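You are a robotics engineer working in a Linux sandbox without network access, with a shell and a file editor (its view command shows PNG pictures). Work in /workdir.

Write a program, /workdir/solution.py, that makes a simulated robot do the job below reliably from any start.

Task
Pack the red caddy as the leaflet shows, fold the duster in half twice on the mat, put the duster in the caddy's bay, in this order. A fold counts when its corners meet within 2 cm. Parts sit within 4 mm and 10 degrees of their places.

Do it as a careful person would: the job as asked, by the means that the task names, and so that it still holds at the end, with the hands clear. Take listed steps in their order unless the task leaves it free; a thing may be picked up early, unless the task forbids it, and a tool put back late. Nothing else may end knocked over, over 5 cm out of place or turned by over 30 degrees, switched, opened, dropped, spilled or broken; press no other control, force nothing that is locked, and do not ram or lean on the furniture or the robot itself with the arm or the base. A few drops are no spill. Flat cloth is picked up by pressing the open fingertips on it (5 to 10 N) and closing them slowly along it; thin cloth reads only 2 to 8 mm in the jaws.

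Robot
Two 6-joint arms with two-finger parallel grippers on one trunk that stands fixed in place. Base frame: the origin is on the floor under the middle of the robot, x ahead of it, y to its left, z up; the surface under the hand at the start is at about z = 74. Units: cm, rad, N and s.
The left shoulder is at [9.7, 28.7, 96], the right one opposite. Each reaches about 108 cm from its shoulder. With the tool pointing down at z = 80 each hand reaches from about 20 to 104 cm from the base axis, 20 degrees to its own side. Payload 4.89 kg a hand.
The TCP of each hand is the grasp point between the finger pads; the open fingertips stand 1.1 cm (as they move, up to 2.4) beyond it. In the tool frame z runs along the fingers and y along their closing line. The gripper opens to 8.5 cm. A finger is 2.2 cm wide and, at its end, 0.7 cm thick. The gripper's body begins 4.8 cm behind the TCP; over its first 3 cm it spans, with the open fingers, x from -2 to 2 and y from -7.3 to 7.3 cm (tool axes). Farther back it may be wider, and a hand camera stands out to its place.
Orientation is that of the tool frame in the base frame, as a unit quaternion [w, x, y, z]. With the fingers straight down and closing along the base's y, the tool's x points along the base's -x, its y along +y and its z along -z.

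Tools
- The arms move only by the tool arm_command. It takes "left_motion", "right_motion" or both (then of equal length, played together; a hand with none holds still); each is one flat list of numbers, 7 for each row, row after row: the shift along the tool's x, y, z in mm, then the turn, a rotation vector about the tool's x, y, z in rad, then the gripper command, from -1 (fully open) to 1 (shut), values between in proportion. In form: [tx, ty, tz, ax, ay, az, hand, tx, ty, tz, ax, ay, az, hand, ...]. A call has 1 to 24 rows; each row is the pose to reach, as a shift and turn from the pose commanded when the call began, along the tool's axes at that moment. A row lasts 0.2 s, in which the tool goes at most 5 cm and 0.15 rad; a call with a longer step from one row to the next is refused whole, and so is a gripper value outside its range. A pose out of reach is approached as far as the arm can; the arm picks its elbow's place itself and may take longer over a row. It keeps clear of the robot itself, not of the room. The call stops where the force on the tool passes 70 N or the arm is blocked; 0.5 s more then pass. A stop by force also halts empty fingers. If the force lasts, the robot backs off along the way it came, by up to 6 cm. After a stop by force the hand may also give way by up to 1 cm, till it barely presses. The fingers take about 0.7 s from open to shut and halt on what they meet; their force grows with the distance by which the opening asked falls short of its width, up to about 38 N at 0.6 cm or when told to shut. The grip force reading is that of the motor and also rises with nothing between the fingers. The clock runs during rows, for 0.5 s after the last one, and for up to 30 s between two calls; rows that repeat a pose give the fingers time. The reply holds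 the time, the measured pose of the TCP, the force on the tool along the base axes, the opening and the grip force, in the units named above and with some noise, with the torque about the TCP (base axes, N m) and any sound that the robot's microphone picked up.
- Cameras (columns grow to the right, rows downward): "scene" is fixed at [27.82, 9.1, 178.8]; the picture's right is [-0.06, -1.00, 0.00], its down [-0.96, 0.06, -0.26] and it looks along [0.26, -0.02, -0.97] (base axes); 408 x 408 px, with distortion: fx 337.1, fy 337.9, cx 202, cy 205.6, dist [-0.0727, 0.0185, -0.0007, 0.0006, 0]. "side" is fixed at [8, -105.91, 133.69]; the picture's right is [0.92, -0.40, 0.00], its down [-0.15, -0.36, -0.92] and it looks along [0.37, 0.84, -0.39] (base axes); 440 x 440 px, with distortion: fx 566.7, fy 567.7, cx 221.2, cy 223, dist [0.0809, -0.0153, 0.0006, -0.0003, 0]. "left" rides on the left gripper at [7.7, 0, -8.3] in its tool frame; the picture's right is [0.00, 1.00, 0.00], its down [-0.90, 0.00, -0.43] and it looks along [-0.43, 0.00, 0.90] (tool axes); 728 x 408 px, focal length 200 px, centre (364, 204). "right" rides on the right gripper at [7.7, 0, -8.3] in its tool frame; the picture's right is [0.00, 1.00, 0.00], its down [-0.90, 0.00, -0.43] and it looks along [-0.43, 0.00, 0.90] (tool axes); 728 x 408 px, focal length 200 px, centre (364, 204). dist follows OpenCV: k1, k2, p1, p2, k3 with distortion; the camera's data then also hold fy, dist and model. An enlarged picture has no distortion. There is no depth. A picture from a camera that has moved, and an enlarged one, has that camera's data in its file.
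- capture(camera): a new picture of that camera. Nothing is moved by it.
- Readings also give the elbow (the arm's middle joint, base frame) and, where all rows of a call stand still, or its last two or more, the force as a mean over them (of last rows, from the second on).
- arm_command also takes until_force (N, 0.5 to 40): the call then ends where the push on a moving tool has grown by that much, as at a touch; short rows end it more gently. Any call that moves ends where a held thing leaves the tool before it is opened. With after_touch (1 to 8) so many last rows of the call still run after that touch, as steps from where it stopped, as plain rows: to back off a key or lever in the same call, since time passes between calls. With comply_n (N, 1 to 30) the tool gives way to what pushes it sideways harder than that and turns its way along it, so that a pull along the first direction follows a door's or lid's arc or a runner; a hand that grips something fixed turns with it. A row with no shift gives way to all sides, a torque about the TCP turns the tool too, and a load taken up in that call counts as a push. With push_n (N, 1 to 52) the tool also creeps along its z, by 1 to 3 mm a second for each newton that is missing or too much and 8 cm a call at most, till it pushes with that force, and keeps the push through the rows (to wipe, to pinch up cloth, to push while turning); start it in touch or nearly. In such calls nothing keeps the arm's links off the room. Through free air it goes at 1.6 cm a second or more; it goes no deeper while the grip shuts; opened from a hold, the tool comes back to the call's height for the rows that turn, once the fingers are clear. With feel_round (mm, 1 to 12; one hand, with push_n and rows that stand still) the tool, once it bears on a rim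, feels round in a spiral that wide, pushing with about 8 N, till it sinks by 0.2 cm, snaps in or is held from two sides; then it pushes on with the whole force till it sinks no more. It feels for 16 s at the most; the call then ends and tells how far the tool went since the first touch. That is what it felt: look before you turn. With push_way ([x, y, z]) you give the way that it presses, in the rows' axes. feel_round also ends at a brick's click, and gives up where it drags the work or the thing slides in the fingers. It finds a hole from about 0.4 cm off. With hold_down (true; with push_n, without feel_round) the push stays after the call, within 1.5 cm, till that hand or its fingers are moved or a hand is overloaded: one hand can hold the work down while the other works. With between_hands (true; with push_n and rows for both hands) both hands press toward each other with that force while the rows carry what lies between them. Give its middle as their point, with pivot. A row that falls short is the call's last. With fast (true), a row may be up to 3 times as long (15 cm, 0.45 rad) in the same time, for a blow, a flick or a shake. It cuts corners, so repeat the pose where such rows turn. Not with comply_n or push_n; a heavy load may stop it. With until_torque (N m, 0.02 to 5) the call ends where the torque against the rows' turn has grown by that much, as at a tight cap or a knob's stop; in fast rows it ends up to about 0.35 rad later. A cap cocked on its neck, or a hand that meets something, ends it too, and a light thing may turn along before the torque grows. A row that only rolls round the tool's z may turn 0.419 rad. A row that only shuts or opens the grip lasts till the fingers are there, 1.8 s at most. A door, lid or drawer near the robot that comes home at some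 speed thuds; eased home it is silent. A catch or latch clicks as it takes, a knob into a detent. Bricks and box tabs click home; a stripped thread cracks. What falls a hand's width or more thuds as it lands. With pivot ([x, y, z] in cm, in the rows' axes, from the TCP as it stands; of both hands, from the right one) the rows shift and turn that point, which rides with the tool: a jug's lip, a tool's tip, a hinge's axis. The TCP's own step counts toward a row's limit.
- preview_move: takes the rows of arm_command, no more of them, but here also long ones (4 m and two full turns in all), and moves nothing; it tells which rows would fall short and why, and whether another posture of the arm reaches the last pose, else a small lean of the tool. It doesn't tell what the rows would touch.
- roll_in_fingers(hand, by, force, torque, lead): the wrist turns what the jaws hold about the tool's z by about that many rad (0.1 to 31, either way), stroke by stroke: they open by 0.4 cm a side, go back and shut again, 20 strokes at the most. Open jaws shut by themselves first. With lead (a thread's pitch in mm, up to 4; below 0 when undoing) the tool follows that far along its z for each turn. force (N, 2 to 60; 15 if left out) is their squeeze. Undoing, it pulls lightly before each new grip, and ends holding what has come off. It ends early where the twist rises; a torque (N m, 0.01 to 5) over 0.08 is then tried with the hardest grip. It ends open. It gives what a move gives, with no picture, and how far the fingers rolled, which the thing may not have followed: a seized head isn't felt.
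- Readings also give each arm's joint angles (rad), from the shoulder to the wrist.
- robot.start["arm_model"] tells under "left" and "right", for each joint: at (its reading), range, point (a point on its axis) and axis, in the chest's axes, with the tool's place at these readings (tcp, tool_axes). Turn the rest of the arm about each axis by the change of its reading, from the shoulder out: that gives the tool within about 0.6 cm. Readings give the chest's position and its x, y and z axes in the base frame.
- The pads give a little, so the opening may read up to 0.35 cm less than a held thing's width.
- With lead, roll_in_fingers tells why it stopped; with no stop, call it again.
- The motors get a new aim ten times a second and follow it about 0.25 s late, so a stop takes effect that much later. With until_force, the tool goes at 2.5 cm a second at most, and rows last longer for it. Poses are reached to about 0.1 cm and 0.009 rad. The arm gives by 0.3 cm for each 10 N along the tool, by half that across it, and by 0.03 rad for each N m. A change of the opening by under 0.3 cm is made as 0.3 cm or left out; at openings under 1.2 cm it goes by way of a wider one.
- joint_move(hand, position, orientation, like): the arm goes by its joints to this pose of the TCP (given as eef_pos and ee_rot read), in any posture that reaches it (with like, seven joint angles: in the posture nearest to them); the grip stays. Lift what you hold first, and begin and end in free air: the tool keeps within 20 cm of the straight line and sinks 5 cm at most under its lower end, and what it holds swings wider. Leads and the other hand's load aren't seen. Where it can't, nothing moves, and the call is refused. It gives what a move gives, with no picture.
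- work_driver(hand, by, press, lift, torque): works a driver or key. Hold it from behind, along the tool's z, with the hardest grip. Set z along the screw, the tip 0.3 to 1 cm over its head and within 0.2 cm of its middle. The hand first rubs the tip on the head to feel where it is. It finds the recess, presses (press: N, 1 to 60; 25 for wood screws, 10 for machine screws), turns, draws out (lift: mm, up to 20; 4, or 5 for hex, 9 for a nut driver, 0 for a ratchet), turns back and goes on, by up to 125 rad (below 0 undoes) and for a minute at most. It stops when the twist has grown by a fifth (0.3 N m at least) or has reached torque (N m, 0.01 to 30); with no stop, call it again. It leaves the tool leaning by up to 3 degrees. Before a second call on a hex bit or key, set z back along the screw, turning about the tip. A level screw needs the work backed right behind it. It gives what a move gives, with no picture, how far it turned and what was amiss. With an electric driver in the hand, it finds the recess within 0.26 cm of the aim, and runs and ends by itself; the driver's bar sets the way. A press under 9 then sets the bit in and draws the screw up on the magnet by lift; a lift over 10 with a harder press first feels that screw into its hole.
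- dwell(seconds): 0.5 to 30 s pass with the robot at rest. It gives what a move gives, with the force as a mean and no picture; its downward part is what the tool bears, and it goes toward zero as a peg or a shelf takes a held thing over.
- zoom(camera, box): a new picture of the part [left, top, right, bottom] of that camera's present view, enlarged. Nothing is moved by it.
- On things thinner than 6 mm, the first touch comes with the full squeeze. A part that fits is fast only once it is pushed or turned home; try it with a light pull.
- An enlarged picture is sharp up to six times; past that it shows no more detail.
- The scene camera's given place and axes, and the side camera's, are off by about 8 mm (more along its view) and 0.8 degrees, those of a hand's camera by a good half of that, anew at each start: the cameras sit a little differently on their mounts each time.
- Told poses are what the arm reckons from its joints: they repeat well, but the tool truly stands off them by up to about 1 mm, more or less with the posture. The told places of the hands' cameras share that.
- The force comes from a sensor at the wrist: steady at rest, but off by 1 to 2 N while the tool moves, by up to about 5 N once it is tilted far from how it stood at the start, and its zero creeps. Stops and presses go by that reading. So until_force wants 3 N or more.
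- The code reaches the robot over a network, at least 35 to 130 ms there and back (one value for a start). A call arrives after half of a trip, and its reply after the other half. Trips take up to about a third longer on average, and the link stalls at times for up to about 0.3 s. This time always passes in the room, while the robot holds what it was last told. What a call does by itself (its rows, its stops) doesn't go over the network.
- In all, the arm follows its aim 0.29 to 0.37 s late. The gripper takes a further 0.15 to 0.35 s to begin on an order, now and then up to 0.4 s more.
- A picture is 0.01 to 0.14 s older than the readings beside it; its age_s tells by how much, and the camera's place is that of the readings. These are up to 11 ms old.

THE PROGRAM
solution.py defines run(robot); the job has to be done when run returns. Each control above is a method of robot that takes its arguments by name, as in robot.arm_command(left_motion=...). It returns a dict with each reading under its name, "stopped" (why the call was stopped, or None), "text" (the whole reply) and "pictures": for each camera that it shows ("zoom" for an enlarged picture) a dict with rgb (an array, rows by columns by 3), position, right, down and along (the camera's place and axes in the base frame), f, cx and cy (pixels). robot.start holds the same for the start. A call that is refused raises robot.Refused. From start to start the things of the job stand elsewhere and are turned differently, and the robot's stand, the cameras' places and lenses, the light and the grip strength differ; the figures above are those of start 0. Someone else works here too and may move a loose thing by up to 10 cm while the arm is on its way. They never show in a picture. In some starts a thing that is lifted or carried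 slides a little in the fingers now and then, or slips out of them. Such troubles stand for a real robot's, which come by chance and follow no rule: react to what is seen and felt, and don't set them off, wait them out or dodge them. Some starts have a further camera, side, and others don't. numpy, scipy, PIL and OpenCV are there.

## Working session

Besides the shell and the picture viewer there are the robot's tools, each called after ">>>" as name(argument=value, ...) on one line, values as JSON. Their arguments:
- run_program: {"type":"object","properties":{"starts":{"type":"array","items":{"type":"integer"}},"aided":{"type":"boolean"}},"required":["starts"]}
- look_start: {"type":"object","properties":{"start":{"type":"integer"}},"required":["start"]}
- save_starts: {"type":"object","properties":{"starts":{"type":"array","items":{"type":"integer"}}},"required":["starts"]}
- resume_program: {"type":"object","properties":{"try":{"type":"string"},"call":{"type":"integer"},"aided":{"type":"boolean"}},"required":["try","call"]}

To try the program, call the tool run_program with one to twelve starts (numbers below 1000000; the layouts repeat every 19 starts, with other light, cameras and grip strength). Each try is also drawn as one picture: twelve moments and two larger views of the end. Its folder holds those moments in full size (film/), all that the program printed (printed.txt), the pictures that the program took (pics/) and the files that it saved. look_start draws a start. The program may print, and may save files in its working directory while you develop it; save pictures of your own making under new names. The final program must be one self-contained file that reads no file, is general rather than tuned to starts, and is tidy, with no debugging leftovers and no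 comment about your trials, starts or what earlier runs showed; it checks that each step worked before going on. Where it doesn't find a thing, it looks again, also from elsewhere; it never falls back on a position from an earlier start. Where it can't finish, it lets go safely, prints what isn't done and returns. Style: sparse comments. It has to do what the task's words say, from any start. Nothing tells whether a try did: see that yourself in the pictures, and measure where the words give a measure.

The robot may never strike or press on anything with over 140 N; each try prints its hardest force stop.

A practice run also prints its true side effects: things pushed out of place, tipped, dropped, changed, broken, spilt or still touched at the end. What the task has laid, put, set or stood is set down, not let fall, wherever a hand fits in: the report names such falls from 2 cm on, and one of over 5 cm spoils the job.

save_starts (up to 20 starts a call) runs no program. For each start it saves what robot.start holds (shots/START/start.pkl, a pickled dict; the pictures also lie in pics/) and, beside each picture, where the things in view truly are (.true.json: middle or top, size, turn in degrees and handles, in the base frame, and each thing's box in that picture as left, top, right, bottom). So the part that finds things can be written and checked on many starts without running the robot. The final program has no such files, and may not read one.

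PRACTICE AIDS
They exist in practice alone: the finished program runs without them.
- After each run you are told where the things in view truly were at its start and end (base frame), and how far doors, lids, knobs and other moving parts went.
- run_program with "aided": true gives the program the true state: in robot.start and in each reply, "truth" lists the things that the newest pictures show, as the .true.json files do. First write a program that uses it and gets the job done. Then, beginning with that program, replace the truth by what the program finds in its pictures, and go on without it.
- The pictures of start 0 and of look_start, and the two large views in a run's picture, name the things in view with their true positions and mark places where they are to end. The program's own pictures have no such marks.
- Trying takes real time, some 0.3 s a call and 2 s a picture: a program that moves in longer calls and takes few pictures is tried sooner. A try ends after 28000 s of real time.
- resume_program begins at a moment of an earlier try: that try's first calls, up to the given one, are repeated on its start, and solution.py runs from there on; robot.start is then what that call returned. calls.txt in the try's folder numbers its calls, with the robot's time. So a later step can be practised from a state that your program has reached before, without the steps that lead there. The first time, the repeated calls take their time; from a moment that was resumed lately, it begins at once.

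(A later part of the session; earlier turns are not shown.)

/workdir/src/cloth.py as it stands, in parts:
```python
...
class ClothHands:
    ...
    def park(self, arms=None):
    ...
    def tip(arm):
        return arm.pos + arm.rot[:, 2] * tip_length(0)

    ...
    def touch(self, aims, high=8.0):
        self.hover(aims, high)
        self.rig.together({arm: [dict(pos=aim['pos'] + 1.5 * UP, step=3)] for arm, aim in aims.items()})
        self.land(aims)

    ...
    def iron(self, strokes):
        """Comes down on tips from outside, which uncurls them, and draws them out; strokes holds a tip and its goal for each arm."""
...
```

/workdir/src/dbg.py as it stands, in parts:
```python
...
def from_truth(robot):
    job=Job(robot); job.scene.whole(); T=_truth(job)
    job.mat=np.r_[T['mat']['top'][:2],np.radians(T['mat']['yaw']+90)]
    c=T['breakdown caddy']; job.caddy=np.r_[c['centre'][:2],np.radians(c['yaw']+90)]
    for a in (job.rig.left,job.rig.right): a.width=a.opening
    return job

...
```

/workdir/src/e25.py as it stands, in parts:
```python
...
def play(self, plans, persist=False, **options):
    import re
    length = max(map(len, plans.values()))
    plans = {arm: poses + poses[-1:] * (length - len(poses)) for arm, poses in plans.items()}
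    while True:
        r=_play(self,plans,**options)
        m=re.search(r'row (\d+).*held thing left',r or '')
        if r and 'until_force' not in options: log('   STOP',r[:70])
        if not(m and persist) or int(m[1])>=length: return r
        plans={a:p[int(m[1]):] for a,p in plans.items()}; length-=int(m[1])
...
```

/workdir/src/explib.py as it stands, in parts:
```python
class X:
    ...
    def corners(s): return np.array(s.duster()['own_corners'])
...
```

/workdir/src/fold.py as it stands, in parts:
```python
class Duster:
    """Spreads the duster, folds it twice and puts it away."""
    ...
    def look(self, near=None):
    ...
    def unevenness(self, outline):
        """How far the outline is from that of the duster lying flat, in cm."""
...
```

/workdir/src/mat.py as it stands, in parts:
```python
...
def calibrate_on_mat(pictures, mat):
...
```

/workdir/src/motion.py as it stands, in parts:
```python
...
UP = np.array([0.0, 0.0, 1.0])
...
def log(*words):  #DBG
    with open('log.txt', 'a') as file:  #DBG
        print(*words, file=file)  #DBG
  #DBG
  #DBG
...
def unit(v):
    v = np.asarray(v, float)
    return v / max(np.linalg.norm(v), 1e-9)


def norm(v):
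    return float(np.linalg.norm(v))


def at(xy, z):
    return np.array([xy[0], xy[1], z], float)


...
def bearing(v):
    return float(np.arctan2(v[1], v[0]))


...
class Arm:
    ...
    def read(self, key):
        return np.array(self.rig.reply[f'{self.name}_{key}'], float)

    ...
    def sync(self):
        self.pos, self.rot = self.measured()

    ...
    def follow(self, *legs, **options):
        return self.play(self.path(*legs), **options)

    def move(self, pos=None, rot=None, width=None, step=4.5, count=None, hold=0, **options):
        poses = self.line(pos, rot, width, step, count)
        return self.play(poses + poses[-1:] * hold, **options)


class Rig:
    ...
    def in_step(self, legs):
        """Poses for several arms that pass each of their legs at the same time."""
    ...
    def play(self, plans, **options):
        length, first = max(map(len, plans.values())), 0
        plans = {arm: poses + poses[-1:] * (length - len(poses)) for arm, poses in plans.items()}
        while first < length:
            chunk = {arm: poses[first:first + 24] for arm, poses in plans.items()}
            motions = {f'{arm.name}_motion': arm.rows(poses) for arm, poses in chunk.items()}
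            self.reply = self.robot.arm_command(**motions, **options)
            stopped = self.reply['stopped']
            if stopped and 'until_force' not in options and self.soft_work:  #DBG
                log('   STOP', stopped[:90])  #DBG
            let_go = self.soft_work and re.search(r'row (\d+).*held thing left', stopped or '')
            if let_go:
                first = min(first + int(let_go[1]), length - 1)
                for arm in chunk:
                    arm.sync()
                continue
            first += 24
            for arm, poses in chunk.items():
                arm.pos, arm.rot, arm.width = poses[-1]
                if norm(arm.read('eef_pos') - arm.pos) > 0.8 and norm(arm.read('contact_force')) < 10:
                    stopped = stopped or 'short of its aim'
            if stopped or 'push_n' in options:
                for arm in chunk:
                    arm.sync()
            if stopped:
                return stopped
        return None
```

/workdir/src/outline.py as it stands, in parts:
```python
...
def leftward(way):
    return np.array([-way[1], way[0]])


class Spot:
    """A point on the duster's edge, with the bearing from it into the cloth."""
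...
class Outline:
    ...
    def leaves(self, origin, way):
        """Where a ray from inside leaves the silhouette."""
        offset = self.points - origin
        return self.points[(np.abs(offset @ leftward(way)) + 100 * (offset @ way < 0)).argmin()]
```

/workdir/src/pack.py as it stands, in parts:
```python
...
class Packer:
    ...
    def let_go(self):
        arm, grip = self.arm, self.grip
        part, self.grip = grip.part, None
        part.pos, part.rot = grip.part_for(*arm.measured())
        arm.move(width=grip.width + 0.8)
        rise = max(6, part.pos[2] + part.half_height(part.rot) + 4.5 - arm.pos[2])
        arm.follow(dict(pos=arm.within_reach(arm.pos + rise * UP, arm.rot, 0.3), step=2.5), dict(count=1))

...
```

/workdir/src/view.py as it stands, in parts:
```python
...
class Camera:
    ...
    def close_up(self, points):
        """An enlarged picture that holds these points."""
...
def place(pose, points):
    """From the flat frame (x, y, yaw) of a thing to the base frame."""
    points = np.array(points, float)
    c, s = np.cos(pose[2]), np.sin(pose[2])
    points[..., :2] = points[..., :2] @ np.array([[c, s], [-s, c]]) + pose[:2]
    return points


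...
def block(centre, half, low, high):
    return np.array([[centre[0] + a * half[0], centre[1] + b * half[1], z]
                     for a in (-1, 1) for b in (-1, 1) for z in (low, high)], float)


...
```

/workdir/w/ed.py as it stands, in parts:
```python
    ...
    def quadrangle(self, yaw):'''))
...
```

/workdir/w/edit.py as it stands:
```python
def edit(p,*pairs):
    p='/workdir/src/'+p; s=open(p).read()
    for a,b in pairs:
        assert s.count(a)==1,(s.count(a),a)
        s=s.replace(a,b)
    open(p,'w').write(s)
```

```bash
cd /workdir; cat src/dbg.py src/e29.py w/p.py w/build.sh w/see3.sh w/ds.py
```

```text
import pickle
def _truth(s): return {t['name']: t for t in s.rig.reply.get('truth', [])}
def _corners(s):
    d=_truth(s).get('duster'); return np.array(d['own_corners'],float) if d else None
def _spread(s):
    c=_corners(s)
    if c is None: return None
    return np.sort(np.linalg.norm(c[:,None]-c,axis=2)[np.triu_indices(4,1)]).round(1).tolist()
def _show(s,tag):
    d=_truth(s).get('duster') or {}
    c=_corners(s); f=getattr(s,'frame',None)
    if c is None or f is None: return log(tag,'t',s.rig.reply['clock'],d.get('own_corners'),d.get('lies_open'),_spread(s))
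    o,a,b,names=f
    log(tag,f"t{s.rig.reply['clock']:.0f}",' '.join(f"{names[i]}({(c[i,:2]-o)@a:.1f},{(c[i,:2]-o)@b:.1f},{c[i,2]-74.5:.1f})" for i in sorted(range(4),key=lambda i:names[i])),_spread(s)[-1] if _spread(s)[-1]<12 else _spread(s)[:2])
def _rel(s,a):
    c=_corners(s)
    if c is None: return ''
    d=c-(a.read('eef_pos')+a.rot[:,2]*2.4)
    return [(i,(a.rot.T@d[i]).round(1).tolist()) for i in range(4) if norm(d[i])<5]
REC=[]
def _keep(s,tag,view,**more):
    pic={k:v for k,v in view.picture.items() if k!='rgb'}
    pic['png']=cv2.imencode('.png',view.rgb)[1]
    REC.append(dict(tag=tag,pic=pic,origin=view.origin,axes=view.axes,c=_corners(s),t=s.rig.reply['clock'],mat=s.mat,caddy=s.caddy,**more))
    pickle.dump(REC,open('rec.pkl','wb'))
Job.corners,Job.spread,Job.show,Job.rel,Job.keep=_corners,_spread,_show,_rel,_keep
def from_truth(robot):
    job=Job(robot); job.scene.whole(); T=_truth(job)
    job.mat=np.r_[T['mat']['top'][:2],np.radians(T['mat']['yaw']+90)]
    c=T['breakdown caddy']; job.caddy=np.r_[c['centre'][:2],np.radians(c['yaw']+90)]
    for a in (job.rig.left,job.rig.right): a.width=a.opening
    return job

def name_corners(job,way):
    """T/B by height within each pair; a = leading end in fold 2."""
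    c=job.corners(); on=np.array([-way[1],way[0]]); order=np.argsort(c[:,:2]@on); names={}
    for end,pair in (('b',order[:2]),('a',order[2:])):
        lo,hi=sorted(pair,key=lambda i:c[i,2]); names[lo]='B'+end; names[hi]='T'+end
    return names
def strip_setup(robot,flipb=False):
    job=from_truth(robot); d=Duster(job); job.side=Camera(job.rig,'side'); job.lcam=Camera(job.rig,'left',job.rig.left)
    d.park()
    v=job.scene.close_up(place(job.mat,block((0,0),(22,22),74,76))); job.scene.fix=calibrate_on_mat([v.picture],job.mat)
    way=heading(job.mat[2]+0.75*np.pi)[:2]; on=np.array([-way[1],way[0]])
    names=name_corners(job,way)
    if flipb: names={i:{'Tb':'Bb','Bb':'Tb'}.get(n,n) for i,n in names.items()}
    job.ix={n:i for i,n in names.items()}
    job.frame=(job.mat[:2],-on,-way,names); job.show('start')
    return job,d,d.outline(View(v.picture,job.scene.fix)),way,on
def stack_setup(robot,names={0:'Bb',1:'Tb',2:'Ta',3:'Ba'}):
    job=from_truth(robot); d=Duster(job); job.side=Camera(job.rig,'side')
    v=job.scene.close_up(place(job.mat,block((0,0),(22,22),74,76))); job.scene.fix=calibrate_on_mat([v.picture],job.mat)
    way=heading(job.mat[2]+0.75*np.pi)[:2]; on=np.array([-way[1],way[0]])
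    job.ix={n:i for i,n in names.items()}
    job.frame=(job.mat[:2],-on,-way,names); job.show('start')
    return job,d,d.outline(View(v.picture,job.scene.fix)),way,on

def vec(v,d): return f'({v@-d.second_way:.1f},{v@-d.first_way:.1f})'
def cycle(job,d,near,rng,names=None):
    L,R=d.arms; hands=d.hands; job.frame=None; way,on=d.first_way,d.second_way
    def top(tag,o,h=12): job.keep(tag,job.scene.close_up(block(o.centre,(h,h),74,75)),names=names,outline=o.points)
    if names is None:
        o=d.spread_out(near); top('flat',o,18)
        c=job.corners(); l=local(np.r_[o.centre,d.site[2]],c); s=[norm(c[i,:2]-c[(i+1)%4,:2]) for i in range(4)]
        names={i:('T' if l[i,0]>0 else 'B')+('b' if l[i,1]>0 else 'a') for i in range(4)}
        if len(set(names.values()))<4: log('BAD NAMES'); names=dict(enumerate(('Ta','Tb','Ba','Bb')))
        log('FLAT',names,np.round(s,1),'diag %.1f %.1f'%(norm(c[0,:2]-c[2,:2]),norm(c[1,:2]-c[3,:2])),'z',(c[:,2]-74.6).round(1))
        job.frame=(d.site[:2],-on,-way,names); d.held=None
        if not d.fold_once(o): return log('FAIL fold_once')
    job.ix=ix={n:i for i,n in names.items()}; job.frame=(d.site[:2],-on,-way,names)
    o=d.look(); job.show(f'FOLD1 {o.area:.0f}'); top('strip',o,16)
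    if not 330<o.area<440: return
    q=o.quadrangle(bearing(way)); spots={R:Spot(q[1],bearing(way-on)),L:Spot(q[2],bearing(on+way))}; end={R:'a',L:'b'}
    for a,v in zip(spots,d.peek(spots)): job.keep('f1'+end[a],v,names=names,spot=(spots[a].point,-flat(spots[a].inward)),outline=o.points)
    if job.spread()[1]>3: return
    hands.park()
    P={k:v[rng.integers(len(v))] for k,v in VAR.items()}; log('VAR',P)
    if not d.fold_again(o,**P): return log('FAIL fold_again')
    o=d.look(); job.show(f'FOLD2 {o.area:.0f}'); top('packet',o)
    if o.area>260: return
    spot=Spot(o.quadrangle(bearing(way))[2],bearing(on+way))
    def peek(tag,arm): job.keep(tag,d.peek({arm:spot})[0],names=names,spot=(spot.point,-flat(spot.inward)),outline=o.points)
    peek('f2',L)
    c=job.corners(); out=-flat(spot.inward); rest=c[[ix[n] for n in ('Ta','Ba','Bb')],:2]
    err=(rest.max(0)+rest.min(0))/2-c[ix['Tb'],:2]; err=err+out*max(0.3,0.3-err@out)
    if norm(err)<4:
        hands.slide({L:(c[ix['Tb'],:2]-0.9*out,err)}); job.show(f' nudged by {vec(err,d)}')
        peek('f2',L)
    o=d.look(); job.show(f'TIDY2 {o.area:.0f}')
    if job.spread()[-1]>3: return
    if not d.put_in_bay(o): return log('FAIL bay')
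    bay=place(job.caddy,BAY_PLACE); job.frame=(bay,flat(job.caddy[2]+np.pi/2),flat(job.caddy[2]),names)
    o=d.look(bay); job.show(f'BAY {o.area:.0f}'); top('inbay',o)
    spot=Spot(o.quadrangle(job.caddy[2])[0],job.caddy[2]+1.25*np.pi)
    peek('bay',R)
    return bay
def run(robot):
    names=None
    if robot.start['clock']>5:
        job=from_truth(robot); names=globals().get('NAMES'); job.hand_camera.fix=np.array(FIX)
    else: job=Job(robot); job.stand_aside(job.rig.left); job.pack_caddy(); log('PACKED',job.rig.reply['clock'],'FIX',job.hand_camera.fix.round(3).tolist())
    d=Duster(job); d.hands.park()
    job.scene.fix=calibrate_on_mat([job.scene.close_up(place(job.mat,block((0,0),(22,24),74,76))).picture],job.mat)
    near=place(job.mat,(10,30)) if robot.start['clock']<5 else None; rng=np.random.default_rng(int(job.rig.reply['clock']*100))
    for k in range(CYCLES):
        if k and job.rig.reply['clock']>UNTIL: break
        try: near=cycle(job,d,near,rng,names); names=None
        except Failed as e: log('FAILED',e); break
FIX=[-0.006, 0.013, -0.0, 0.408, 0.086, 0.407]; CYCLES=1; UNTIL=0; VAR=dict(redraw=[2.2])
cd /workdir; cat src/motion.py src/view.py src/edges.py src/things.py src/mat.py src/pack.py src/outline.py src/cloth.py src/fold.py src/job.py "$@" > solution.py; python -c "import solution"
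cd /workdir; d=$(ls -d runs/* | tail -1); cut -c1-170 $d/log.txt
python3 - <<E
import cv2,pickle,numpy as np
R=pickle.load(open('$d/rec.pkl','rb'))
ims=[cv2.imdecode(r['pic']['png'],1)[...,::-1] for r in R if r['tag'] in '${1:-touched hang end}'.split()]
ims=[i[:,110:620] if i.shape[1]>600 else i for i in ims]
ims=[cv2.resize(i,(i.shape[1]*${2:-260}//i.shape[0],${2:-260}),interpolation=cv2.INTER_AREA) for i in ims]; n=${3:-99}
rows=[np.hstack(ims[i:i+n]) for i in range(0,len(ims),n)]; W=max(r.shape[1] for r in rows)
cv2.imwrite("w/a.png",np.vstack([np.pad(r,((0,0),(0,W-r.shape[1]),(0,0))) for r in rows]))
E
import pickle,glob,cv2,numpy as np
exec(open('/workdir/w/lib.py').read())
exec(open('/workdir/src/outline.py').read())
def load(pattern,tags):
    out=[]
    for f in sorted(glob.glob(f'/workdir/runs/{pattern}/rec.pkl')):
        for i,r in enumerate(pickle.load(open(f,'rb'))):
            if r['tag'] in tags:
                p=dict(r['pic']); p['rgb']=cv2.imdecode(p.pop('png'),1)
                v=View(p); v.origin=r['origin']; v.axes=r['axes']; r['view']=v; r['id']=f.split('/')[-2]+f':{i}'; out.append(r)
    return out
def sheet(ims,n,out='/workdir/w/a.png'):
    rows=[np.hstack(ims[i:i+n]) for i in range(0,len(ims),n)]; W=max(r.shape[1] for r in rows)
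    cv2.imwrite(out,np.vstack([np.pad(r,((0,0),(0,W-r.shape[1]),(0,0))) for r in rows])[...,::-1])
```

```bash
cd /workdir; ls runs | tail -3; d=$(ls -d runs/* | tail -1); cut -c1-200 $d/log.txt; tail -60 $d/calls.txt | cut -c1-110; cat src/e27.py; cat w/edit.py
```

```text
088_start7
089_start7
090_start7
round 0 area 749 t 200.2 [[46.9, 14.8, 74.6], [73.3, 15.0, 74.6], [75.3, -11.0, 76.1], [48.3, -12.0, 74.6]] 0.97 [26.1, 26.4, 26.8, 27.1, 36.8, 38.4]
   sides [27.5 27.3 27.3 27.4] gaps [0.9 0.3 0.3 0.1] 0.9 skew -0.8
  iron 0.95
round 0 area 766 t 224.4 [[46.9, 15.0, 74.6], [73.4, 14.9, 74.6], [75.8, -11.4, 75.2], [48.1, -12.2, 74.6]] 0.99 [26.4, 26.5, 27.2, 27.7, 37.1, 39.1]
   sides [27.8 27.6 27.4 27.6] gaps [0.9 0.1 0.3 0.1] 0.9 skew -0.1
  iron 0.93
round 0 area 781 t 249.8 [[46.9, 15.1, 74.6], [73.5, 14.9, 74.6], [75.5, -11.5, 75.3], [47.8, -12.7, 74.6]] 1.0 [26.5, 26.6, 27.7, 27.8, 37.7, 39.1]
   sides [27.9 27.9 28.1 27.8] gaps [1.  0.2 0.3 0.1] 1.0 skew 0.4
  iron 0.97
round 0 area 782 t 274.0 [[46.9, 15.1, 74.6], [73.5, 14.9, 74.6], [75.7, -11.6, 75.2], [47.9, -12.7, 74.6]] 1.0 [26.6, 26.6, 27.8, 27.8, 37.6, 39.3]
   sides [28.  27.9 28.  27.9] gaps [1.  0.2 0.3 0.1] 1.0 skew 0.2
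  edge
   pinch left 0.0 3.2 1.1 w 0.05 [(0, [-0.1, -0.0, -0.0])]
   pinch left 1.6 3.4 1.1 w 0.21 [(0, [1.6, -0.0, -1.0])]
   pinch right 0.0 3.2 1.1 w 0.16 [(3, [-1.8, 0.1, 0.5])]
   taut 25.8 way -1 [0.21, 0.08]
   LOST
   STOP stopped in row 5 (right hand): the held thing left the tool; the commanded pose is now the
66 198.7 s arm_command
67 198.8 s zoom
68 200.2 s arm_command
69 200.3 s zoom
70 203.2 s arm_command
71 205.1 s arm_command
72 206.5 s arm_command
73 207.9 s arm_command
74 210.6 s arm_command
75 214.1 s arm_command
76 216.0 s arm_command
77 217.3 s arm_command
78 218.7 s arm_command
79 221.5 s arm_command
80 224.4 s arm_command
81 224.5 s zoom
82 228.4 s arm_command
83 230.3 s arm_command
84 231.7 s arm_command
85 233.1 s arm_command
86 235.6 s arm_command
87 239.1 s arm_command
88 240.9 s arm_command
89 242.4 s arm_command
90 243.8 s arm_command
91 246.7 s arm_command
92 249.8 s arm_command
93 249.8 s zoom
94 252.8 s arm_command
95 254.6 s arm_command
96 256.1 s arm_command
97 257.4 s arm_command
98 260.1 s arm_command
99 263.8 s arm_command
100 265.7 s arm_command
101 267.1 s arm_command
102 268.4 s arm_command
103 270.9 s arm_command
104 274.0 s arm_command
105 274.1 s zoom
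106 279.7 s arm_command
107 281.1 s arm_command
108 282.4 s arm_command
109 284.4 s arm_command
110 287.1 s arm_command
111 288.1 s arm_command
112 291.2 s arm_command
113 292.1 s arm_command
114 294.1 s arm_command
115 296.9 s arm_command
116 298.0 s arm_command
117 301.9 s arm_command
118 303.2 s arm_command
119 305.1 s arm_command
120 308.0 s arm_command
121 309.1 s arm_command
122 313.2 s arm_command
123 314.4 s arm_command
124 315.3 s arm_command
125 316.8 s arm_command

def state(job,tag,q=None):
    c=job.corners(); s=[norm(c[i,:2]-c[(i+1)%4,:2]) for i in range(4)]
    log(tag,f"t{job.rig.reply['clock']:.0f}",'sides',np.round(s,1),'diag %.1f %.1f'%(norm(c[0,:2]-c[2,:2]),norm(c[1,:2]-c[3,:2])),'z',(c[:,2]-74.6).round(1),
        'gaps',[round(float(np.linalg.norm(q-p[:2],axis=1).min()),1) for p in c],'qd %.1f %.1f'%(norm(q[0]-q[2]),norm(q[1]-q[3])))
def inout(d,q,pair,o,land=1.3,over=0.0,press=0.0,width=0.0,back=2.0,across=0):
    hands=d.hands; aims={}; outs={}; ends={}
    for arm,k in zip(d.arms,pair):
        out=unit(q[k]-q[(k+2)%4]); tip=o.leaves(q[k]-5*out,out); start=tip-land*out; end=q[k]+over*out
        aim=hands.aim(arm,end,bearing(out)+across*np.pi/2,width,out)
        if aim is None: return log('no aim')
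        aims[arm]={**aim,'pos':aim['pos']+at(start-end,0)}; outs[arm]=out; ends[arm]=end-start
    hands.hover({a:{**m,'pos':m['pos']+at(back*outs[a],0)} for a,m in aims.items()},5)
    d.rig.together({a:[dict(pos=m['pos']+at(back*outs[a],2.5),step=2),dict(pos=m['pos']+0.6*UP,step=0.8)] for a,m in aims.items()})
    for a,m in aims.items(): a.move(m['pos']-0.7*UP,step=0.3,until_force=3)
    log('   z',[round(hands.tip(a)[2]-74.5,2) for a in aims],[a.read('contact_force')[2] for a in aims])
    pressed={a:a.pos-press*UP for a in aims}
    d.rig.together({a:[dict(pos=p),dict(pos=p+at(ends[a],0),step=0.6),dict(count=2),dict(pos=p+at(ends[a],4),step=2)] for a,p in pressed.items()})
def run(robot):
    job=from_truth(robot); d=Duster(job); hands=d.hands; hands.park()
    job.scene.fix=calibrate_on_mat([job.scene.close_up(place(job.mat,block((0,0),(22,24),74,76))).picture],job.mat)
    def look(tag):
        hands.park(); v=job.scene.close_up(block(d.site,(20,20),74,74)); job.keep('flat',v); o=d.silhouette(v); state(job,f'{tag} {o.area:.0f}',o.quadrangle(d.site[2])); return o
    o=d.look()
    for P in PS:
        log(P)
        d.held=hands.lay_by_two(d.best_edge(o),o.centre); o=look('laid')
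        for k in range(2):
            q=o.quadrangle(d.site[2])
            inout(d,q,(0,2),o,**P); inout(d,q,(1,3),o,**P); o=look('ironed')
def edit(p,*pairs):
    p='/workdir/src/'+p; s=open(p).read()
    for a,b in pairs:
        assert s.count(a)==1,(s.count(a),a)
        s=s.replace(a,b)
    open(p,'w').write(s)
```

```bash
cd /workdir; cat src/view.py src/mat.py; sed -n 1,400p src/pack.py
```

```text
class View:
    """A picture with its camera; `fix` is a small turn and shift in the camera's own axes."""

    def __init__(self, picture, fix=np.zeros(6)):
        self.picture, self.rgb = picture, picture['rgb']
        axes = np.array([picture['right'], picture['down'], picture['along']], float).T
        self.axes = axes @ turn(fix[:3])
        self.origin = np.array(picture['position'], float) + axes @ fix[3:]
        self.focal = np.array([picture['f'], picture.get('fy', picture['f'])])
        self.centre = np.array([picture['cx'], picture['cy']]) - 0.5
        self.dist = np.array(picture.get('dist', np.zeros(5)), float)
        self.size = np.array(self.rgb.shape[1::-1])

    @cached_property
    def tones(self):
        return cv2.GaussianBlur(np.log(self.rgb.astype(np.float32) + 40), (0, 0), 1.0)

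    def distort(self, p):
        k1, k2, p1, p2, k3 = self.dist
        x, y = p[..., 0], p[..., 1]
        r2 = np.minimum(x * x + y * y, 2.0)
        gain = 1 + r2 * (k1 + r2 * (k2 + r2 * k3))
        return np.stack([x * gain + 2 * p1 * x * y + p2 * (r2 + 2 * x * x),
                         y * gain + p1 * (r2 + 2 * y * y) + 2 * p2 * x * y], -1)

    def project(self, points):
        local = (np.asarray(points, float) - self.origin) @ self.axes
        p = local[..., :2] / np.maximum(local[..., 2:], 1e-3)
        return (self.distort(p) if self.dist.any() else p) * self.focal + self.centre

    def rays(self, pixels):
        seen = p = (np.asarray(pixels, float) - self.centre) / self.focal
        for _ in range(5 if self.dist.any() else 0):
            p = p + seen - self.distort(p)
        return np.concatenate([p, np.ones_like(p[..., :1])], -1) @ self.axes.T

    def on_level(self, pixels, z):
        rays = self.rays(pixels)
        return self.origin + rays * ((z - self.origin[2]) / np.minimum(rays[..., 2:], -1e-3))


def sample(image, pixels):
    pixels = np.asarray(pixels, np.float32)
    flat = pixels.reshape(-1, pixels.shape[-2], 2)
    values = cv2.remap(image, flat[..., 0], flat[..., 1], cv2.INTER_LINEAR, borderMode=cv2.BORDER_REPLICATE)
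    return values.reshape(pixels.shape[:-1] + image.shape[2:])


def in_picture(view, pixels, margin=2):
    return ((pixels > margin) & (pixels < view.size - 1 - margin)).all(-1)


def outside(points, size):
    """Signed distance from a rectangle (two sizes) or a circle (one size) about the origin."""
    if len(size) == 1:
        return np.linalg.norm(points, axis=-1) - size[0] / 2
    q = np.abs(points) - np.array(size) / 2
    return np.linalg.norm(np.maximum(q, 0), axis=-1) + np.minimum(q.max(-1), 0)


class Camera:
    def __init__(self, rig, name, arm=None):
        self.rig, self.name, self.arm = rig, name, arm
        self.first = rig.robot.start['pictures'].get(name) or rig.robot.capture(camera=name)['pictures'][name]
        self.fix = np.zeros(6)
        if arm:
            pos, rot = arm.measured()
            self.mount = {key: rot.T @ self.first[key] for key in ('right', 'down', 'along')}
            self.offset = rot.T @ (self.first['position'] - pos)

    def present(self):
        picture = dict(self.first)
        if self.arm:
            pos, rot = self.arm.measured()
            picture.update({key: rot @ axis for key, axis in self.mount.items()}, position=pos + rot @ self.offset)
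        return View(picture, self.fix)

    def whole(self):
        return View(self.rig.robot.capture(camera=self.name)['pictures'][self.name], self.fix)

    def close_up(self, points):
        """An enlarged picture that holds these points."""
        view = self.present()
        pixels = np.clip(view.project(points), 0, view.size)
        low, high = pixels.min(0), pixels.max(0)
        share = max(((high - low) / view.size).max(), 1 / 6)
        if share > 0.9:
            return self.whole()
        half = view.size * share / 2
        middle = np.clip((low + high) / 2, half, view.size - half)
        box = [int(round(v)) for v in (*(middle - half), *(middle + half))]
        return View(self.rig.robot.zoom(camera=self.name, box=box)['pictures']['zoom'], self.fix)


def place(pose, points):
    """From the flat frame (x, y, yaw) of a thing to the base frame."""
    points = np.array(points, float)
    c, s = np.cos(pose[2]), np.sin(pose[2])
    points[..., :2] = points[..., :2] @ np.array([[c, s], [-s, c]]) + pose[:2]
    return points


def local(pose, points):
    c, s = np.cos(pose[2]), np.sin(pose[2])
    return (np.asarray(points, float)[..., :2] - pose[:2]) @ np.array([[c, -s], [s, c]])


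def block(centre, half, low, high):
    return np.array([[centre[0] + a * half[0], centre[1] + b * half[1], z]
                     for a in (-1, 1) for b in (-1, 1) for z in (low, high)], float)


def room_left(points, obstacles):
    return min(float(np.maximum(outside(local(pose, points), size), points[..., 2] - top).min())
               for pose, size, top in obstacles)


def blueness(rgb):
    rgb = rgb.astype(np.float32) + 8
    return (rgb[..., 2] - rgb[..., 0]) / (rgb[..., 2] + rgb[..., 0])


def spot_mat(view, caddy):
    """The mat's place: a rectangle near the caddy that is greyer than the blue top around it."""
    blue, points = top_view(view, blueness(view.rgb) + 2, caddy, 70, TABLE)
    light = top_view(view, view.tones.mean(2), caddy, 70, TABLE)[0]
    from_caddy = outside(local(caddy, points), CADDY_SIZE)
    beside = (from_caddy > 2) & (from_caddy < 10) & (blue > 2.05)
    if beside.sum() < 50:
        return None
    greyer = np.percentile(blue[beside], 70) - blue
    alike = np.abs(light - np.median(light[beside])) < 0.3
    top, grey = np.float32(alike & (np.abs(greyer) < 0.07)), np.float32(alike & (greyer > 0.07) & (greyer < 0.28))
    steps = np.stack(np.meshgrid(*[np.arange(-28, 28.1, 0.5)] * 2, indexing='ij'), -1)
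    found = []
    for yaw in caddy[2] + np.arange(-0.3, 0.31, 0.05):
        away = outside(local([0, 0, yaw], steps), MAT_SIZE)
        outer, inner = (away > 0) & (away < 2), (away < 0) & (away > -3)
        score = (cv2.filter2D(top, -1, np.float32(outer / outer.sum() - inner / inner.sum()))
                 + cv2.filter2D(grey, -1, np.float32(inner / inner.sum()))) * (from_caddy > 14)
        found.append((score.max(), [*points.reshape(-1, 2)[score.argmax()], yaw]))
    score, mat = max(found)
    log('   mat', score)  #DBG
    return fit_mat(view, np.array(mat)) if score > 0.8 else None


def mat_edges(view, mat, search):
    """Per side of the mat: its outward normal, the height of the edge seen, and pixels on that edge."""
    blue = cv2.GaussianBlur(blueness(view.rgb), (0, 0), 0.8)
    pitch = 0.45 * norm(view.origin - at(mat, TABLE)) / view.focal[0]
    steps = np.arange(-search - 17 * pitch, search + 17 * pitch, pitch)
    found = []
    for axis, sign in ((0, 1), (0, -1), (1, 1), (1, -1)):
        out = np.eye(2)[axis] * sign
        z = TABLE + (0 if local(mat, view.origin) @ out > MAT_SIZE[axis] / 2 else MAT_TOP)
        lines = np.zeros((40, len(steps), 3)) + [0, 0, z]
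        lines[..., axis] = sign * (MAT_SIZE[axis] / 2 + steps)
        lines[..., 1 - axis] = np.linspace(-0.46, 0.46, 40)[:, None] * MAT_SIZE[1 - axis]
        pixels = view.project(place(mat, lines))
        profile = sample(blue, pixels)
        rise = np.where(in_picture(view, pixels[:, 8:]) & in_picture(view, pixels[:, :-8]) & (profile[:, :-8] > -0.08),
                        profile[:, 8:] - profile[:, :-8], 0)[:, 12:-12]
        points = []
        for row, k in enumerate(rise.argmax(1) + 16):
            inner, outer = profile[row, k - 10:k - 5].mean(), profile[row, k + 6:k + 11].mean()
            if 0.06 < outer - inner < 0.3 and inner > -0.08 and rise[row].max() > 0.04:
                share = np.clip((outer - profile[row, k - 5:k + 6]) / (outer - inner), 0, 1).sum()
                points.append([np.interp(k - 5.5 + share, np.arange(len(steps)), pixels[row, :, i]) for i in (0, 1)])
        if len(points) > 5:
            found.append((out, z, np.array(points)))
    return found


def mat_misfit(view, mat, edges):
    return np.concatenate([local(mat, view.on_level(pixels, z)) @ out - np.abs(out) @ MAT_SIZE / 2
                           for out, z, pixels in edges])


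def fit_mat(view, mat):
    for search in (3.0, 1.0, 0.4):
        edges = mat_edges(view, mat, search)
        if len(edges) < 3:
            return None
        mat = least_squares(lambda x: mat_misfit(view, x, edges), mat, loss='cauchy', f_scale=search / 6).x
    return mat


def calibrate_on_mat(pictures, mat):
    fix = np.zeros(6)
    for search in (3.5, 1.2, 0.4):
        edges = [mat_edges(View(p, fix), mat, search) for p in pictures]
        if sum(map(len, edges)) < 3:
            return None

        def misfit(x):
            return np.concatenate([mat_misfit(View(p, x), mat, e) for p, e in zip(pictures, edges) if e]
                                  + [0.07 * x / FIX_SPREAD])
        fix = least_squares(misfit, fix, loss='cauchy', f_scale=search / 4).x
    return fix


@lru_cache
def hand_points(width):
    """Points on the fingers, the gripper's body, the camera and the wrist, in the tool's frame."""
    half, tip, body = width / 2, tip_length(width), 4.5 + width / 3
    layers = [(z, 1.1, half + 0.1, half + 0.75) for z in (tip, tip - 1.2, -1.0)]
    layers += [(-2.4, 1.6, half, half + 1.8), (-3.6, 2, half, half + 2.8), (-4.8, 2, 0, body), (-7.8, 3.8, 0, body)]
    points = [(x, side * y, z) for z, thick, inner, outer in layers for side in (-1, 1) for x in (-thick, 0, thick)
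              for y in np.linspace(inner, outer, int(outer - inner) + 2)]
    points += [(x, y, z) for x, z in ((4.5, -10), (5.6, -7.2), (7.7, -7.4), (9.9, -8.6)) for y in (-2.4, -0.8, 0.8, 2.4)]
    return np.array(points + [at(4.6 * heading(a), z) for a in np.arange(0, 6.2, 0.4) for z in (-10, -16, -22)])


def tilt(rot):
    return float(np.arccos(min(abs(rot[2, 2]), 1)))


class Grip:
    """How a part sits in the hand: its middle and its axes in the tool's frame."""

    def __init__(self, part, pos, rot, width):
        self.part, self.width = part, width
        self.offset, self.axes = rot.T @ (part.pos - pos), rot.T @ part.rot

    def tool_for(self, pos, rot):
        tool = rot @ self.axes.T
        return pos - tool @ self.offset, tool

    def part_for(self, pos, rot):
        return pos + rot @ self.offset, rot @ self.axes


class Packer:
    TRAVEL = TABLE + 16

    def __init__(self, job):
        self.job, self.arm, self.camera = job, job.rig.right, job.hand_camera
        self.packed = []
        self.grip = None

    def go(self, *legs, **options):
        stopped = self.arm.follow(*legs, **options)
        if stopped:
            raise Failed(f'a move was stopped ({stopped})')

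    def travel(self, pos, rot, width=None):
        """Goes to a pose over the top of everything on the table."""
        arm, height = self.arm, max(self.TRAVEL, pos[2])
        self.go(dict(pos=arm.within_reach(at(arm.pos, max(arm.pos[2], self.TRAVEL)), arm.rot, 0.3)),
                dict(pos=arm.within_reach(at(pos, height), rot, 0.3), rot=rot, width=width), dict(pos=pos), dict(count=1))

    def look_from_above(self, xy, height, yaw=None, width=None):
        yaw = self.job.caddy[2] if yaw is None else yaw
        pose = self.arm.leaning(at(xy, TABLE + height), tool_down(yaw), most=0.3)
        self.travel(self.arm.within_reach(pose['pos'], pose['rot']), pose['rot'], width)

    def level(self, point):
        caddy = local(self.job.caddy, point)
        if outside(caddy, CADDY_SIZE) < 0:
            return TABLE + (FOAM_TOP if caddy[0] > 0.4 else BAY_FLOOR)
        return TABLE + (MAT_TOP if outside(local(self.job.mat, point), MAT_SIZE) < 0 else 0)

    def leaflet(self):
        mat = self.job.mat
        return [(np.r_[place(mat, [34.5 + height / 3, -5]), mat[2]], (30, 48), TABLE + height + 6) for height in range(0, 26, 6)]

    def obstacles(self, but, caddy=True):
        box, found = self.job.caddy, self.leaflet()
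        if caddy:
            walls = [((x, 0), (0.4, 20)) for x in (-17.8, 0.6, 17.8)] + [((0, y), (36, 0.4)) for y in (-9.8, 9.8)]
            found += [(np.r_[place(box, xy), box[2]], size, TABLE + RIM_TOP) for xy, size in walls]
        for part in PARTS:
            if part is not but and part.pos is not None:
                yaw = bearing(part.rot[:, np.abs(part.rot[2, :2]).argmin()])
                size = (np.abs(turn(-UP * yaw) @ part.rot) @ part.extent)[:2]
                found.append((np.r_[part.pos[:2], yaw], part.size if part.round and tilt(part.rot) < 0.2 else size,
                              part.pos[2] + part.half_height(part.rot)))
        return found

    def seat(self, part):
        return place(self.job.caddy, at(part.pocket, TABLE + POCKET_FLOOR + part.height / 2))

    def calibrate(self):
        """Looks at the empty pockets from several sides, which gives the caddy's place and trues the hand camera."""
        job, pictures = self.job, []
        for xy, yaw in (((3, 6), 0.0), ((8, -4), 1.3), ((9, 3), -1.3), ((2, -7), 0.0)):
            self.look_from_above(place(job.caddy, xy), 16, job.caddy[2] + yaw, FULL_OPEN)
            pictures.append(self.camera.close_up(self.foam(1.5)).picture)
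        caddy, fix, share = calibrate_on_pockets(pictures, job.caddy)
        log('calibrate', caddy.round(3), fix.round(3), round(share, 2))  #DBG
        if share < 0.35:
            raise Failed('the pockets were not recognised')
        job.caddy, self.camera.fix = caddy, fix

    def reaches(self, caddy):
        poses = [(place(caddy, at(part.pocket, TABLE + 8 + part.grip_height)), tool_down(caddy[2], 0.6 if part.height > 3 else 0.3))
                 for part in PARTS]
        return min(self.arm.slack(*pose) for pose in poses) > 1.5

    def nearest_workplace(self):
        """The caddy's place if it is drawn in just as far as it takes to reach all pockets."""
        for pull in (0, *range(4, 16)):
            caddy = np.r_[place(self.job.caddy, (-pull, 0)), self.job.caddy[2]]
            if self.reaches(caddy):
                break
        return caddy

    def slide_caddy(self, goal):
        """Slides the caddy along the table by its near wall."""
        arm, job = self.arm, self.job
        for _ in range(4):
            way = at(goal - job.caddy, 0)
            if norm(way) < 2:
                return
            wall = place(job.caddy, (-CADDY_SIZE[0] / 2, 0, TABLE + 3.6))
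            rot = min((tool_down(job.caddy[2] + side * np.pi / 2) for side in (1, -1)), key=lambda r: abs(arm.roll(wall, r)))
            self.travel(wall + 5 * UP, rot, 5.0)
            if not arm.move(wall, step=0.8, until_force=6):
                arm.move(width=0)
                arm.move(wall + way, step=0.8, hold=1)
                arm.move(width=3.0)
                job.caddy = job.caddy + way
            self.go(dict(pos=arm.pos + 8 * UP))
            job.find_caddy()
            log('slid', job.caddy, goal, arm.opening)  #DBG
        raise Failed('the caddy could not be slid')

    def foam(self, margin=0.5):
        return place(self.job.caddy, block(FOAM_PLACE, np.array(FOAM_SIZE) / 2 + margin, TABLE + 2, TABLE + 3))

    def track_caddy(self, view):
        model = caddy_model([part for part in PARTS if part not in self.packed])
        for radius in (0.6, 2.0):
            pos, rot, share = fit(model, view, *lifted(self.job.caddy), radii=(radius, radius / 2, 0.25, 0.1))
            log(f'   caddy {(flattened(pos, rot) - self.job.caddy).round(3)} {share:.2f}')  #DBG
            if share > 0.3:
                self.job.caddy = flattened(pos, rot)
                for part in self.packed:
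                    part.pos = self.seat(part)
                return True
        return False

    def search(self, part, view, near, reach):
        for fallen in (False, True):
            pose = find_part(part, view, near, reach, self.level, self.leaflet(), fallen)
            if pose:
                part.pos, part.rot = pose
                if part.round and not fallen:
                    part.rot = part.rot @ turn(UP * (self.job.mat[2] - bearing(part.rot[:, 0])))
                return True
        return False

    def survey(self, parts):
        """Looks for parts all over the mat and around it, from one place after another."""
        mat, missing = self.job.mat, list(parts)
        for xy in ((2, 0), (4, -26), (4, 18), (-12, -10), (8, -8)):
            self.look_from_above(place(mat, xy), 23, mat[2], 0.0)
            view = self.camera.close_up(place(mat, block(xy, (23, 25), TABLE, TABLE)))
            missing = [part for part in missing if not self.search(part, view, place(mat, xy), 26)]
            if not missing:
                return
        raise Failed(f'the {missing[0].name} was not found')

    def see(self, part, reach):
        return self.camera.close_up(part.pos + block((0, 0), [reach + max(part.extent) / 2] * 2, -part.height / 2, part.height / 2))

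    def grips(self, part):
        """Ways to take the part as it lies, with their tool poses."""
        upright = tilt(part.rot) < 0.8
        if part.round and upright:
            ways = [(heading(self.job.caddy[2] + a), part.size[0]) for a in np.arange(12) * np.pi / 6]
        elif part.round:
            ways = [(side * np.cross(UP, part.rot[:, 2]), part.size[0]) for side in (1, -1)]
        else:
            ways = [(side * part.rot[:, k], part.size[k]) for k in (0, 1) for side in (1, -1)
                    if part.size[k] < 6 and abs(part.rot[2, k]) < 0.7]
        contact = part.pos + part.rot[:, 2] * (part.grip_height + 1 - part.height / 2) * (part.height > 3)
        lowest = max(part.pos[2] - part.half_height(part.rot) + (part.grip_height if upright else 0.3), self.level(part.pos) + 0.15)
        for (closing, width), lean in product(ways, np.arange(-6, 7) * 0.15):
            rot = tool_down(bearing(closing) - np.pi / 2, lean)
            tip = contact + rot[:, 2]
            tip[2] = max(tip[2], lowest + 1.1 * abs(rot[2, 0]))
            yield tip - rot[:, 2] * tip_length(width), rot, width

    def plan(self, part, goal, yaws):
        """The plainest grip that reaches and has room both here and at the goal: its pose, width, opening and end yaw."""
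        arm, options = self.arm, []
        for pos, rot, width in self.grips(part):
            grip = Grip(part, pos, rot, width)
            for yaw in yaws:
                end = grip.tool_for(goal, turn(UP * yaw))
                if min(arm.slack(p + UP * up, r) for p, r in ((pos, rot), end) for up in (0, 5)) > 1.2 and -end[1][2, 2] > 0.6:
                    rolls = np.abs([arm.roll(pos, rot), arm.roll(*end)])
                    spin = norm(rotvec(end[1] @ rot.T)) + abs(wrap(bearing(end[1][:, 1]) - self.job.caddy[2], np.pi / 2))
                    cost = 2 * (tilt(rot) + tilt(end[1])) + 0.2 * rolls.sum() + 0.6 * spin + 0.3 * norm(rotvec(rot @ arm.rot.T))
                    if rolls.max() < 2.7:
                        options.append((cost, pos, rot, width, yaw, end))
        here, there = self.obstacles(part), self.obstacles(part, caddy=False)
        for margin, extra in ((0.8, 2.8), (0.4, 1.4), (-0.3, 1.0)):
            for _, pos, rot, width, yaw, end in sorted(options, key=lambda option: option[0]):
                start = pos + hand_points(width + extra) @ rot.T
                finish = end[0] + hand_points(width + 0.8) @ end[1].T
                if (room_left(start, here) > margin and room_left(finish, there) > min(margin, 0.5)
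                        and start[:, 2].min() > self.level(pos) - 0.6 and finish[:, 2].min() > self.level(goal) - 0.6):
                    return pos, rot, width, width + extra, yaw
        return None

    def goal_for(self, part):
        """Where the part goes next: its pocket, or first a free place on the mat if it doesn't stand square."""
        caddy, mat = self.job.caddy, self.job.mat
        if tilt(part.rot) < 0.08 and self.level(part.pos) < TABLE + 1:
            turns = np.arange(0, 6.2, np.pi / 6 if part.round else part.period)
            plan = self.plan(part, self.seat(part), caddy[2] + turns)
            if plan:
                return None, plan
        spots = [place(mat, [x, y, TABLE + MAT_TOP + part.height / 2]) for x in range(-11, 8, 3) for y in range(-12, 13, 3)]
        others = self.obstacles(part)
        for spot in sorted(spots, key=lambda spot: 0.1 * norm(spot - part.pos) - min(9, room_left(at(spot, TABLE), others)))[:6]:
            plan = self.plan(part, spot, mat[2] + np.arange(12) * np.pi / 6)
            if plan:
                return spot, plan
        raise Failed(f'no way to take the {part.name}')

    def approach(self, part):
        """Brings the open fingers round the part, following it if it has been moved."""
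        arm = self.arm
        for _ in range(6):
            spot, (pos, rot, width, opening, yaw) = self.goal_for(part)
            rise = part.pos[2] + part.half_height(part.rot) + 2.5 + 1.1 * abs(rot[2, 0]) - (pos + rot[:, 2] * 2.4)[2]
            self.travel(arm.within_reach(pos + rise * UP, rot, 0.3), rot, opening)
            expected = part.pos
            if not (self.search(part, self.see(part, 3), part.pos, 3) or self.search(part, self.camera.whole(), part.pos, 14)):
                self.survey([part])
            self.job.note('hover', part)  #DBG
            spot, (pos, aligned, width, opening, yaw) = self.goal_for(part)
            if norm(part.pos - expected) > 1.5 or norm(rotvec(aligned @ rot.T)) > 0.3:
                continue
            arm.move(arm.within_reach(pos + rise * UP, aligned, 0.3), aligned, opening, hold=1)
            if arm.move(pos, step=1.0, until_force=5):
                continue
            expected = part.pos
            on_foam = self.level(part.pos) > TABLE + 1
            part.pos, part.rot, share = best_fit(part.model, self.see(part, 2), part.pos, part.rot, 0.5 * rot[:, 0] * [1, 1, 0], 0,
                                                 (ASKEW if on_foam else FLAT) * [1, 1, 1, 1, 1, 0.01])
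            self.job.note(f'down {share:.2f}', part)  #DBG
            if share > (0.3 if on_foam else 0.5) and norm(part.pos - expected) < 0.5:
                return spot, width, yaw
            arm.move(pos + rise * UP, step=2)
        raise Failed(f'the {part.name} could not be approached')

    def take(self, part, width):
        self.arm.move(width=0)
        pos, rot = self.arm.measured()
        part.pos = part.pos - rot[:, 1] * ((part.pos - pos) @ rot[:, 1])
        if not part.round:
            part.rot = turn(UP * wrap(bearing(rot[:, 1]) - bearing(part.rot[:, np.abs(rot[:, 1] @ part.rot).argmax()]), np.pi)) @ part.rot
        self.grip = Grip(part, pos, rot, self.arm.opening)
        if abs(self.arm.opening - width) > 0.55:
            raise Failed(f'the {part.name} was not gripped squarely')

    def check_grip(self):
        """Measures how far the part has slid or tipped in the fingers."""
        grip, arm, part = self.grip, self.arm, self.grip.part
        tool = arm.measured()
        part.pos, part.rot = grip.part_for(*tool)
        if abs(arm.opening - grip.width) > 0.33:
            raise Failed(f'the {part.name} slipped')
        view, level = self.see(part, 1), tool_down(bearing(tool[1][:, 1]) - np.pi / 2)
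        spread = np.array([0.004, 0.02, 1, 1e-4, 0.05 if max(part.extent) > 7 else 1e-4, 1e-4])
        pos, rot, share = best_fit(part.model, view, part.pos - 0.6 * UP, part.rot, 0.7 * UP, 0, spread, level)
        log(f'   grip {(level.T @ (pos - part.pos)).round(2)} tip {rotvec(rot @ part.rot.T) @ level[:, 1]:.3f} {share:.2f}')  #DBG
        if share < 0.4:
            raise Failed(f'the {part.name} has turned in the fingers')
        part.pos = pos
        if abs(rotvec(rot @ part.rot.T) @ level[:, 1]) > 0.04:
            part.rot = rot
        grip.offset, grip.axes = tool[1].T @ (part.pos - tool[0]), tool[1].T @ part.rot

    def carry(self, goal, yaw):
        """Takes the held part to just over the goal by the lowest way that has room."""
        grip, arm, part = self.grip, self.arm, self.grip.part
        end, rot = grip.tool_for(goal, turn(UP * yaw))
        body = grip.offset + block((0, 0), part.extent / 2, -part.height / 2, part.height / 2) @ grip.axes.T
        cloud = np.vstack([hand_points(round(grip.width, 1)), np.linspace(body, np.roll(body, 2, 0), 5).reshape(-1, 3)])
        low = max(TABLE + RIM_TOP + 1 - (body @ r.T)[:, 2].min() for r in (arm.rot, rot))
        obstacles, back = self.obstacles(part), -heading(self.job.mat[2])
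        for rise, detour in product((0, 1.5, 3, 6, 9, 13), (0, 2, 4, 6, 8)):
            first, last = at(arm.pos, max(low + rise, arm.pos[2])), at(end, low + rise)
            legs = [dict(pos=first, step=1.5), dict(pos=first + detour * back, step=2.2),
                    dict(pos=last + detour * back, rot=rot, step=2.2), dict(pos=last, step=2.2), dict(count=1)]
            way = arm.path(*legs)[len(arm.line(**legs[0])) - 1:]
            if room_left(np.array([p + cloud @ r.T for p, r, _ in way]), obstacles) > 0.45:
                break
        log(f'   route {rise} {detour}')  #DBG
        self.go(*legs)

    def insert(self, yaw):
        """Lowers the held part into its pocket, trying again a little aside while it meets the foam."""
        arm, part = self.arm, self.grip.part
        yaw -= self.job.caddy[2]
        for aside in [(0, 0), (0, 0)] + [size * heading(a)[:2] for size in (0.16, 0.32) for a in np.array([0, 4, 2, 6, 1, 5, 3, 7]) * np.pi / 4]:
            self.check_grip()
            if not self.track_caddy(self.camera.close_up(self.foam())):
                self.job.find_caddy()
                self.carry(self.seat(part), self.job.caddy[2] + yaw)
                continue
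            pos, rot = self.grip.tool_for(self.seat(part) + at(aside, 0), turn(UP * (self.job.caddy[2] + yaw)))
            self.go(dict(pos=at(pos, max(arm.pos[2], pos[2] + 1.4)), rot=rot, step=1.0), dict(pos=pos + 1.4 * UP, step=1.0), dict(count=1))
            arm.move(pos - 0.15 * UP, step=0.17, until_force=3.5)
            self.job.note(f'touch {arm.pos[2] - pos[2]:.2f} F {arm.read("contact_force")} M {arm.read("torque")}', part)  #DBG
            if arm.pos[2] - pos[2] < 0.55:
                return
            self.go(dict(pos=pos + 1.6 * UP, step=0.8), dict(count=1))
        raise Failed(f'the {part.name} does not go into its pocket')

    def let_go(self):
        arm, grip = self.arm, self.grip
        part, self.grip = grip.part, None
        part.pos, part.rot = grip.part_for(*arm.measured())
        arm.move(width=grip.width + 0.8)
        rise = max(6, part.pos[2] + part.half_height(part.rot) + 4.5 - arm.pos[2])
        arm.follow(dict(pos=arm.within_reach(arm.pos + rise * UP, arm.rot, 0.3), step=2.5), dict(count=1))

    def set_down(self):
        """Lowers whatever is in the hand until it rests on something, and lets go."""
        arm = self.arm
        if arm.opening > 0.3:
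            depth = (arm.pos + hand_points(round(arm.opening, 1)) @ arm.rot.T)[:, 2].min() - TABLE
            arm.move(arm.pos - depth * UP, step=0.4, until_force=3.5)
        self.let_go()

    def is_seated(self, part, view):
        seat, rot = self.seat(part), turn(UP * self.job.caddy[2])
        model = part.model[part.model[:, 2] + part.height / 2 > FOAM_TOP - POCKET_FLOOR]
        pos, found, share = fit(model, view, seat, rot, radii=(0.6, 0.3, 0.2))
        log(f'   seated? {part.name} {norm(pos - seat):.2f} {share:.2f}')  #DBG
        return share > 0.6 and norm(pos - seat) < 0.29

    def pack(self, part):
        for _ in range(8):
            try:
                spot, width, yaw = self.approach(part)
                self.take(part, width)
                self.go(dict(pos=self.arm.pos + 1.5 * UP, step=1.0), dict(count=1))
                self.check_grip()
                self.carry(self.seat(part) if spot is None else spot, yaw)
                if spot is not None:
                    self.set_down()
                    continue
                self.insert(yaw)
                self.let_go()
                self.packed.append(part)
                view = self.camera.close_up(self.foam())
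                self.track_caddy(view)
                self.job.note('left', part)  #DBG
                if self.is_seated(part, view):
                    return
                self.packed.remove(part)
            except Failed as trouble:
                print(f'Trying again: {trouble}.')
                self.job.note(f'TROUBLE {trouble}', part)  #DBG
                if self.grip:
                    self.set_down()
                else:
                    self.survey([part])
        raise Failed(f'the {part.name} is not in its pocket')

    def pack_all(self):
        self.survey(PARTS)
        for _ in range(3):
            for part in PARTS:
                if part not in self.packed:
                    self.pack(part)
            self.look_from_above(place(self.job.caddy, (10, 0)), 17, self.job.caddy[2] + 0.6, FULL_OPEN)
            view = self.camera.close_up(self.foam(2))
            self.track_caddy(view)
            self.packed = [part for part in PARTS if self.is_seated(part, view)]
            if len(self.packed) == len(PARTS):
                return
        raise Failed('not all parts sit in their pockets')
```

```bash
cd /workdir; python - <<'E'
exec(open('w/edit.py').read())
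edit('motion.py',("""        length, first = max(map(len, plans.values())), 0
        plans = {arm: poses + poses[-1:] * (length - len(poses)) for arm, poses in plans.items()}
        while first < length:
            chunk = {arm: poses[first:first + 24] for arm, poses in plans.items()}
""","""        length = max(map(len, plans.values()))
        plans = {arm: poses + poses[-1:] * (length - len(poses)) for arm, poses in plans.items()}
        while any(plans.values()):
            chunk = {arm: poses[:24] for arm, poses in plans.items()}
"""),
("""                first = min(first + int(let_go[1]), length - 1)
                for arm in chunk:
                    arm.sync()
                continue
            first += 24
""","""                rest = {arm: poses[int(let_go[1]) - 1:] for arm, poses in plans.items()}
                for arm in chunk:
                    arm.sync()
                back = self.in_step({arm: [dict(zip(('pos', 'rot', 'width'), poses[0]))] for arm, poses in rest.items()})
                plans = {arm: back[arm] + poses[1:] for arm, poses in rest.items()}
                continue
            plans = {arm: poses[24:] for arm, poses in plans.items()}
"""))
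E
cat > src/e30.py <<'E'

def run(robot):
    job=from_truth(robot); d=Duster(job); hands=d.hands; hands.park(); L,R=d.arms
    job.scene.fix=calibrate_on_mat([job.scene.close_up(place(job.mat,block((0,0),(22,24),74,76))).picture],job.mat)
    o=d.look(); q=o.quadrangle(d.site[2]); out=unit(q[0]-q[2]); tip=o.leaves(q[0]-5*out,out)
    i=int(np.linalg.norm(job.corners()[:,:2]-q[0],axis=1).argmin())
    def st(tag):
        c=job.corners()[i]; log(tag,f"corner {(c[:2]-q[0])@out:.1f} {(c[:2]-q[0])@leftward(out):.1f} z {c[2]-74.6:.1f} finger {(hands.tip(L)[:2]-q[0])@out:.1f} {hands.tip(L)[2]-74.5:.2f} F {L.read('contact_force')[2]}")
        job.keep('c',job.left_camera.close_up(block(q[0]-1.5*out,(3.5,3.5),74.5,75)))
    log('tip',(tip-q[0])@out)
    aim=hands.aim(L,tip-P['land']*out,bearing(out),0.0,out)
    hands.touch({L:aim},4); st('touched')
    p=L.pos-P['press']*UP
    for s in np.arange(1,P['push']+0.1,1):
        L.follow(dict(pos=p-at(s*out,0),step=0.5),dict(count=1)); st(f'push {s}')
    L.move(L.pos+2*UP,step=1,hold=1); st('lifted')
    c=job.corners()[i][:2]
    hands.iron({L:(Spot(c,bearing(-out)),q[0])}); st('ironed')
    o=d.look(); d.unevenness(o); st('end')
P=dict(land=1.6,press=0.0,push=4)
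E
sh w/build.sh src/dbg.py src/e30.py
```

```text
(no output)
```

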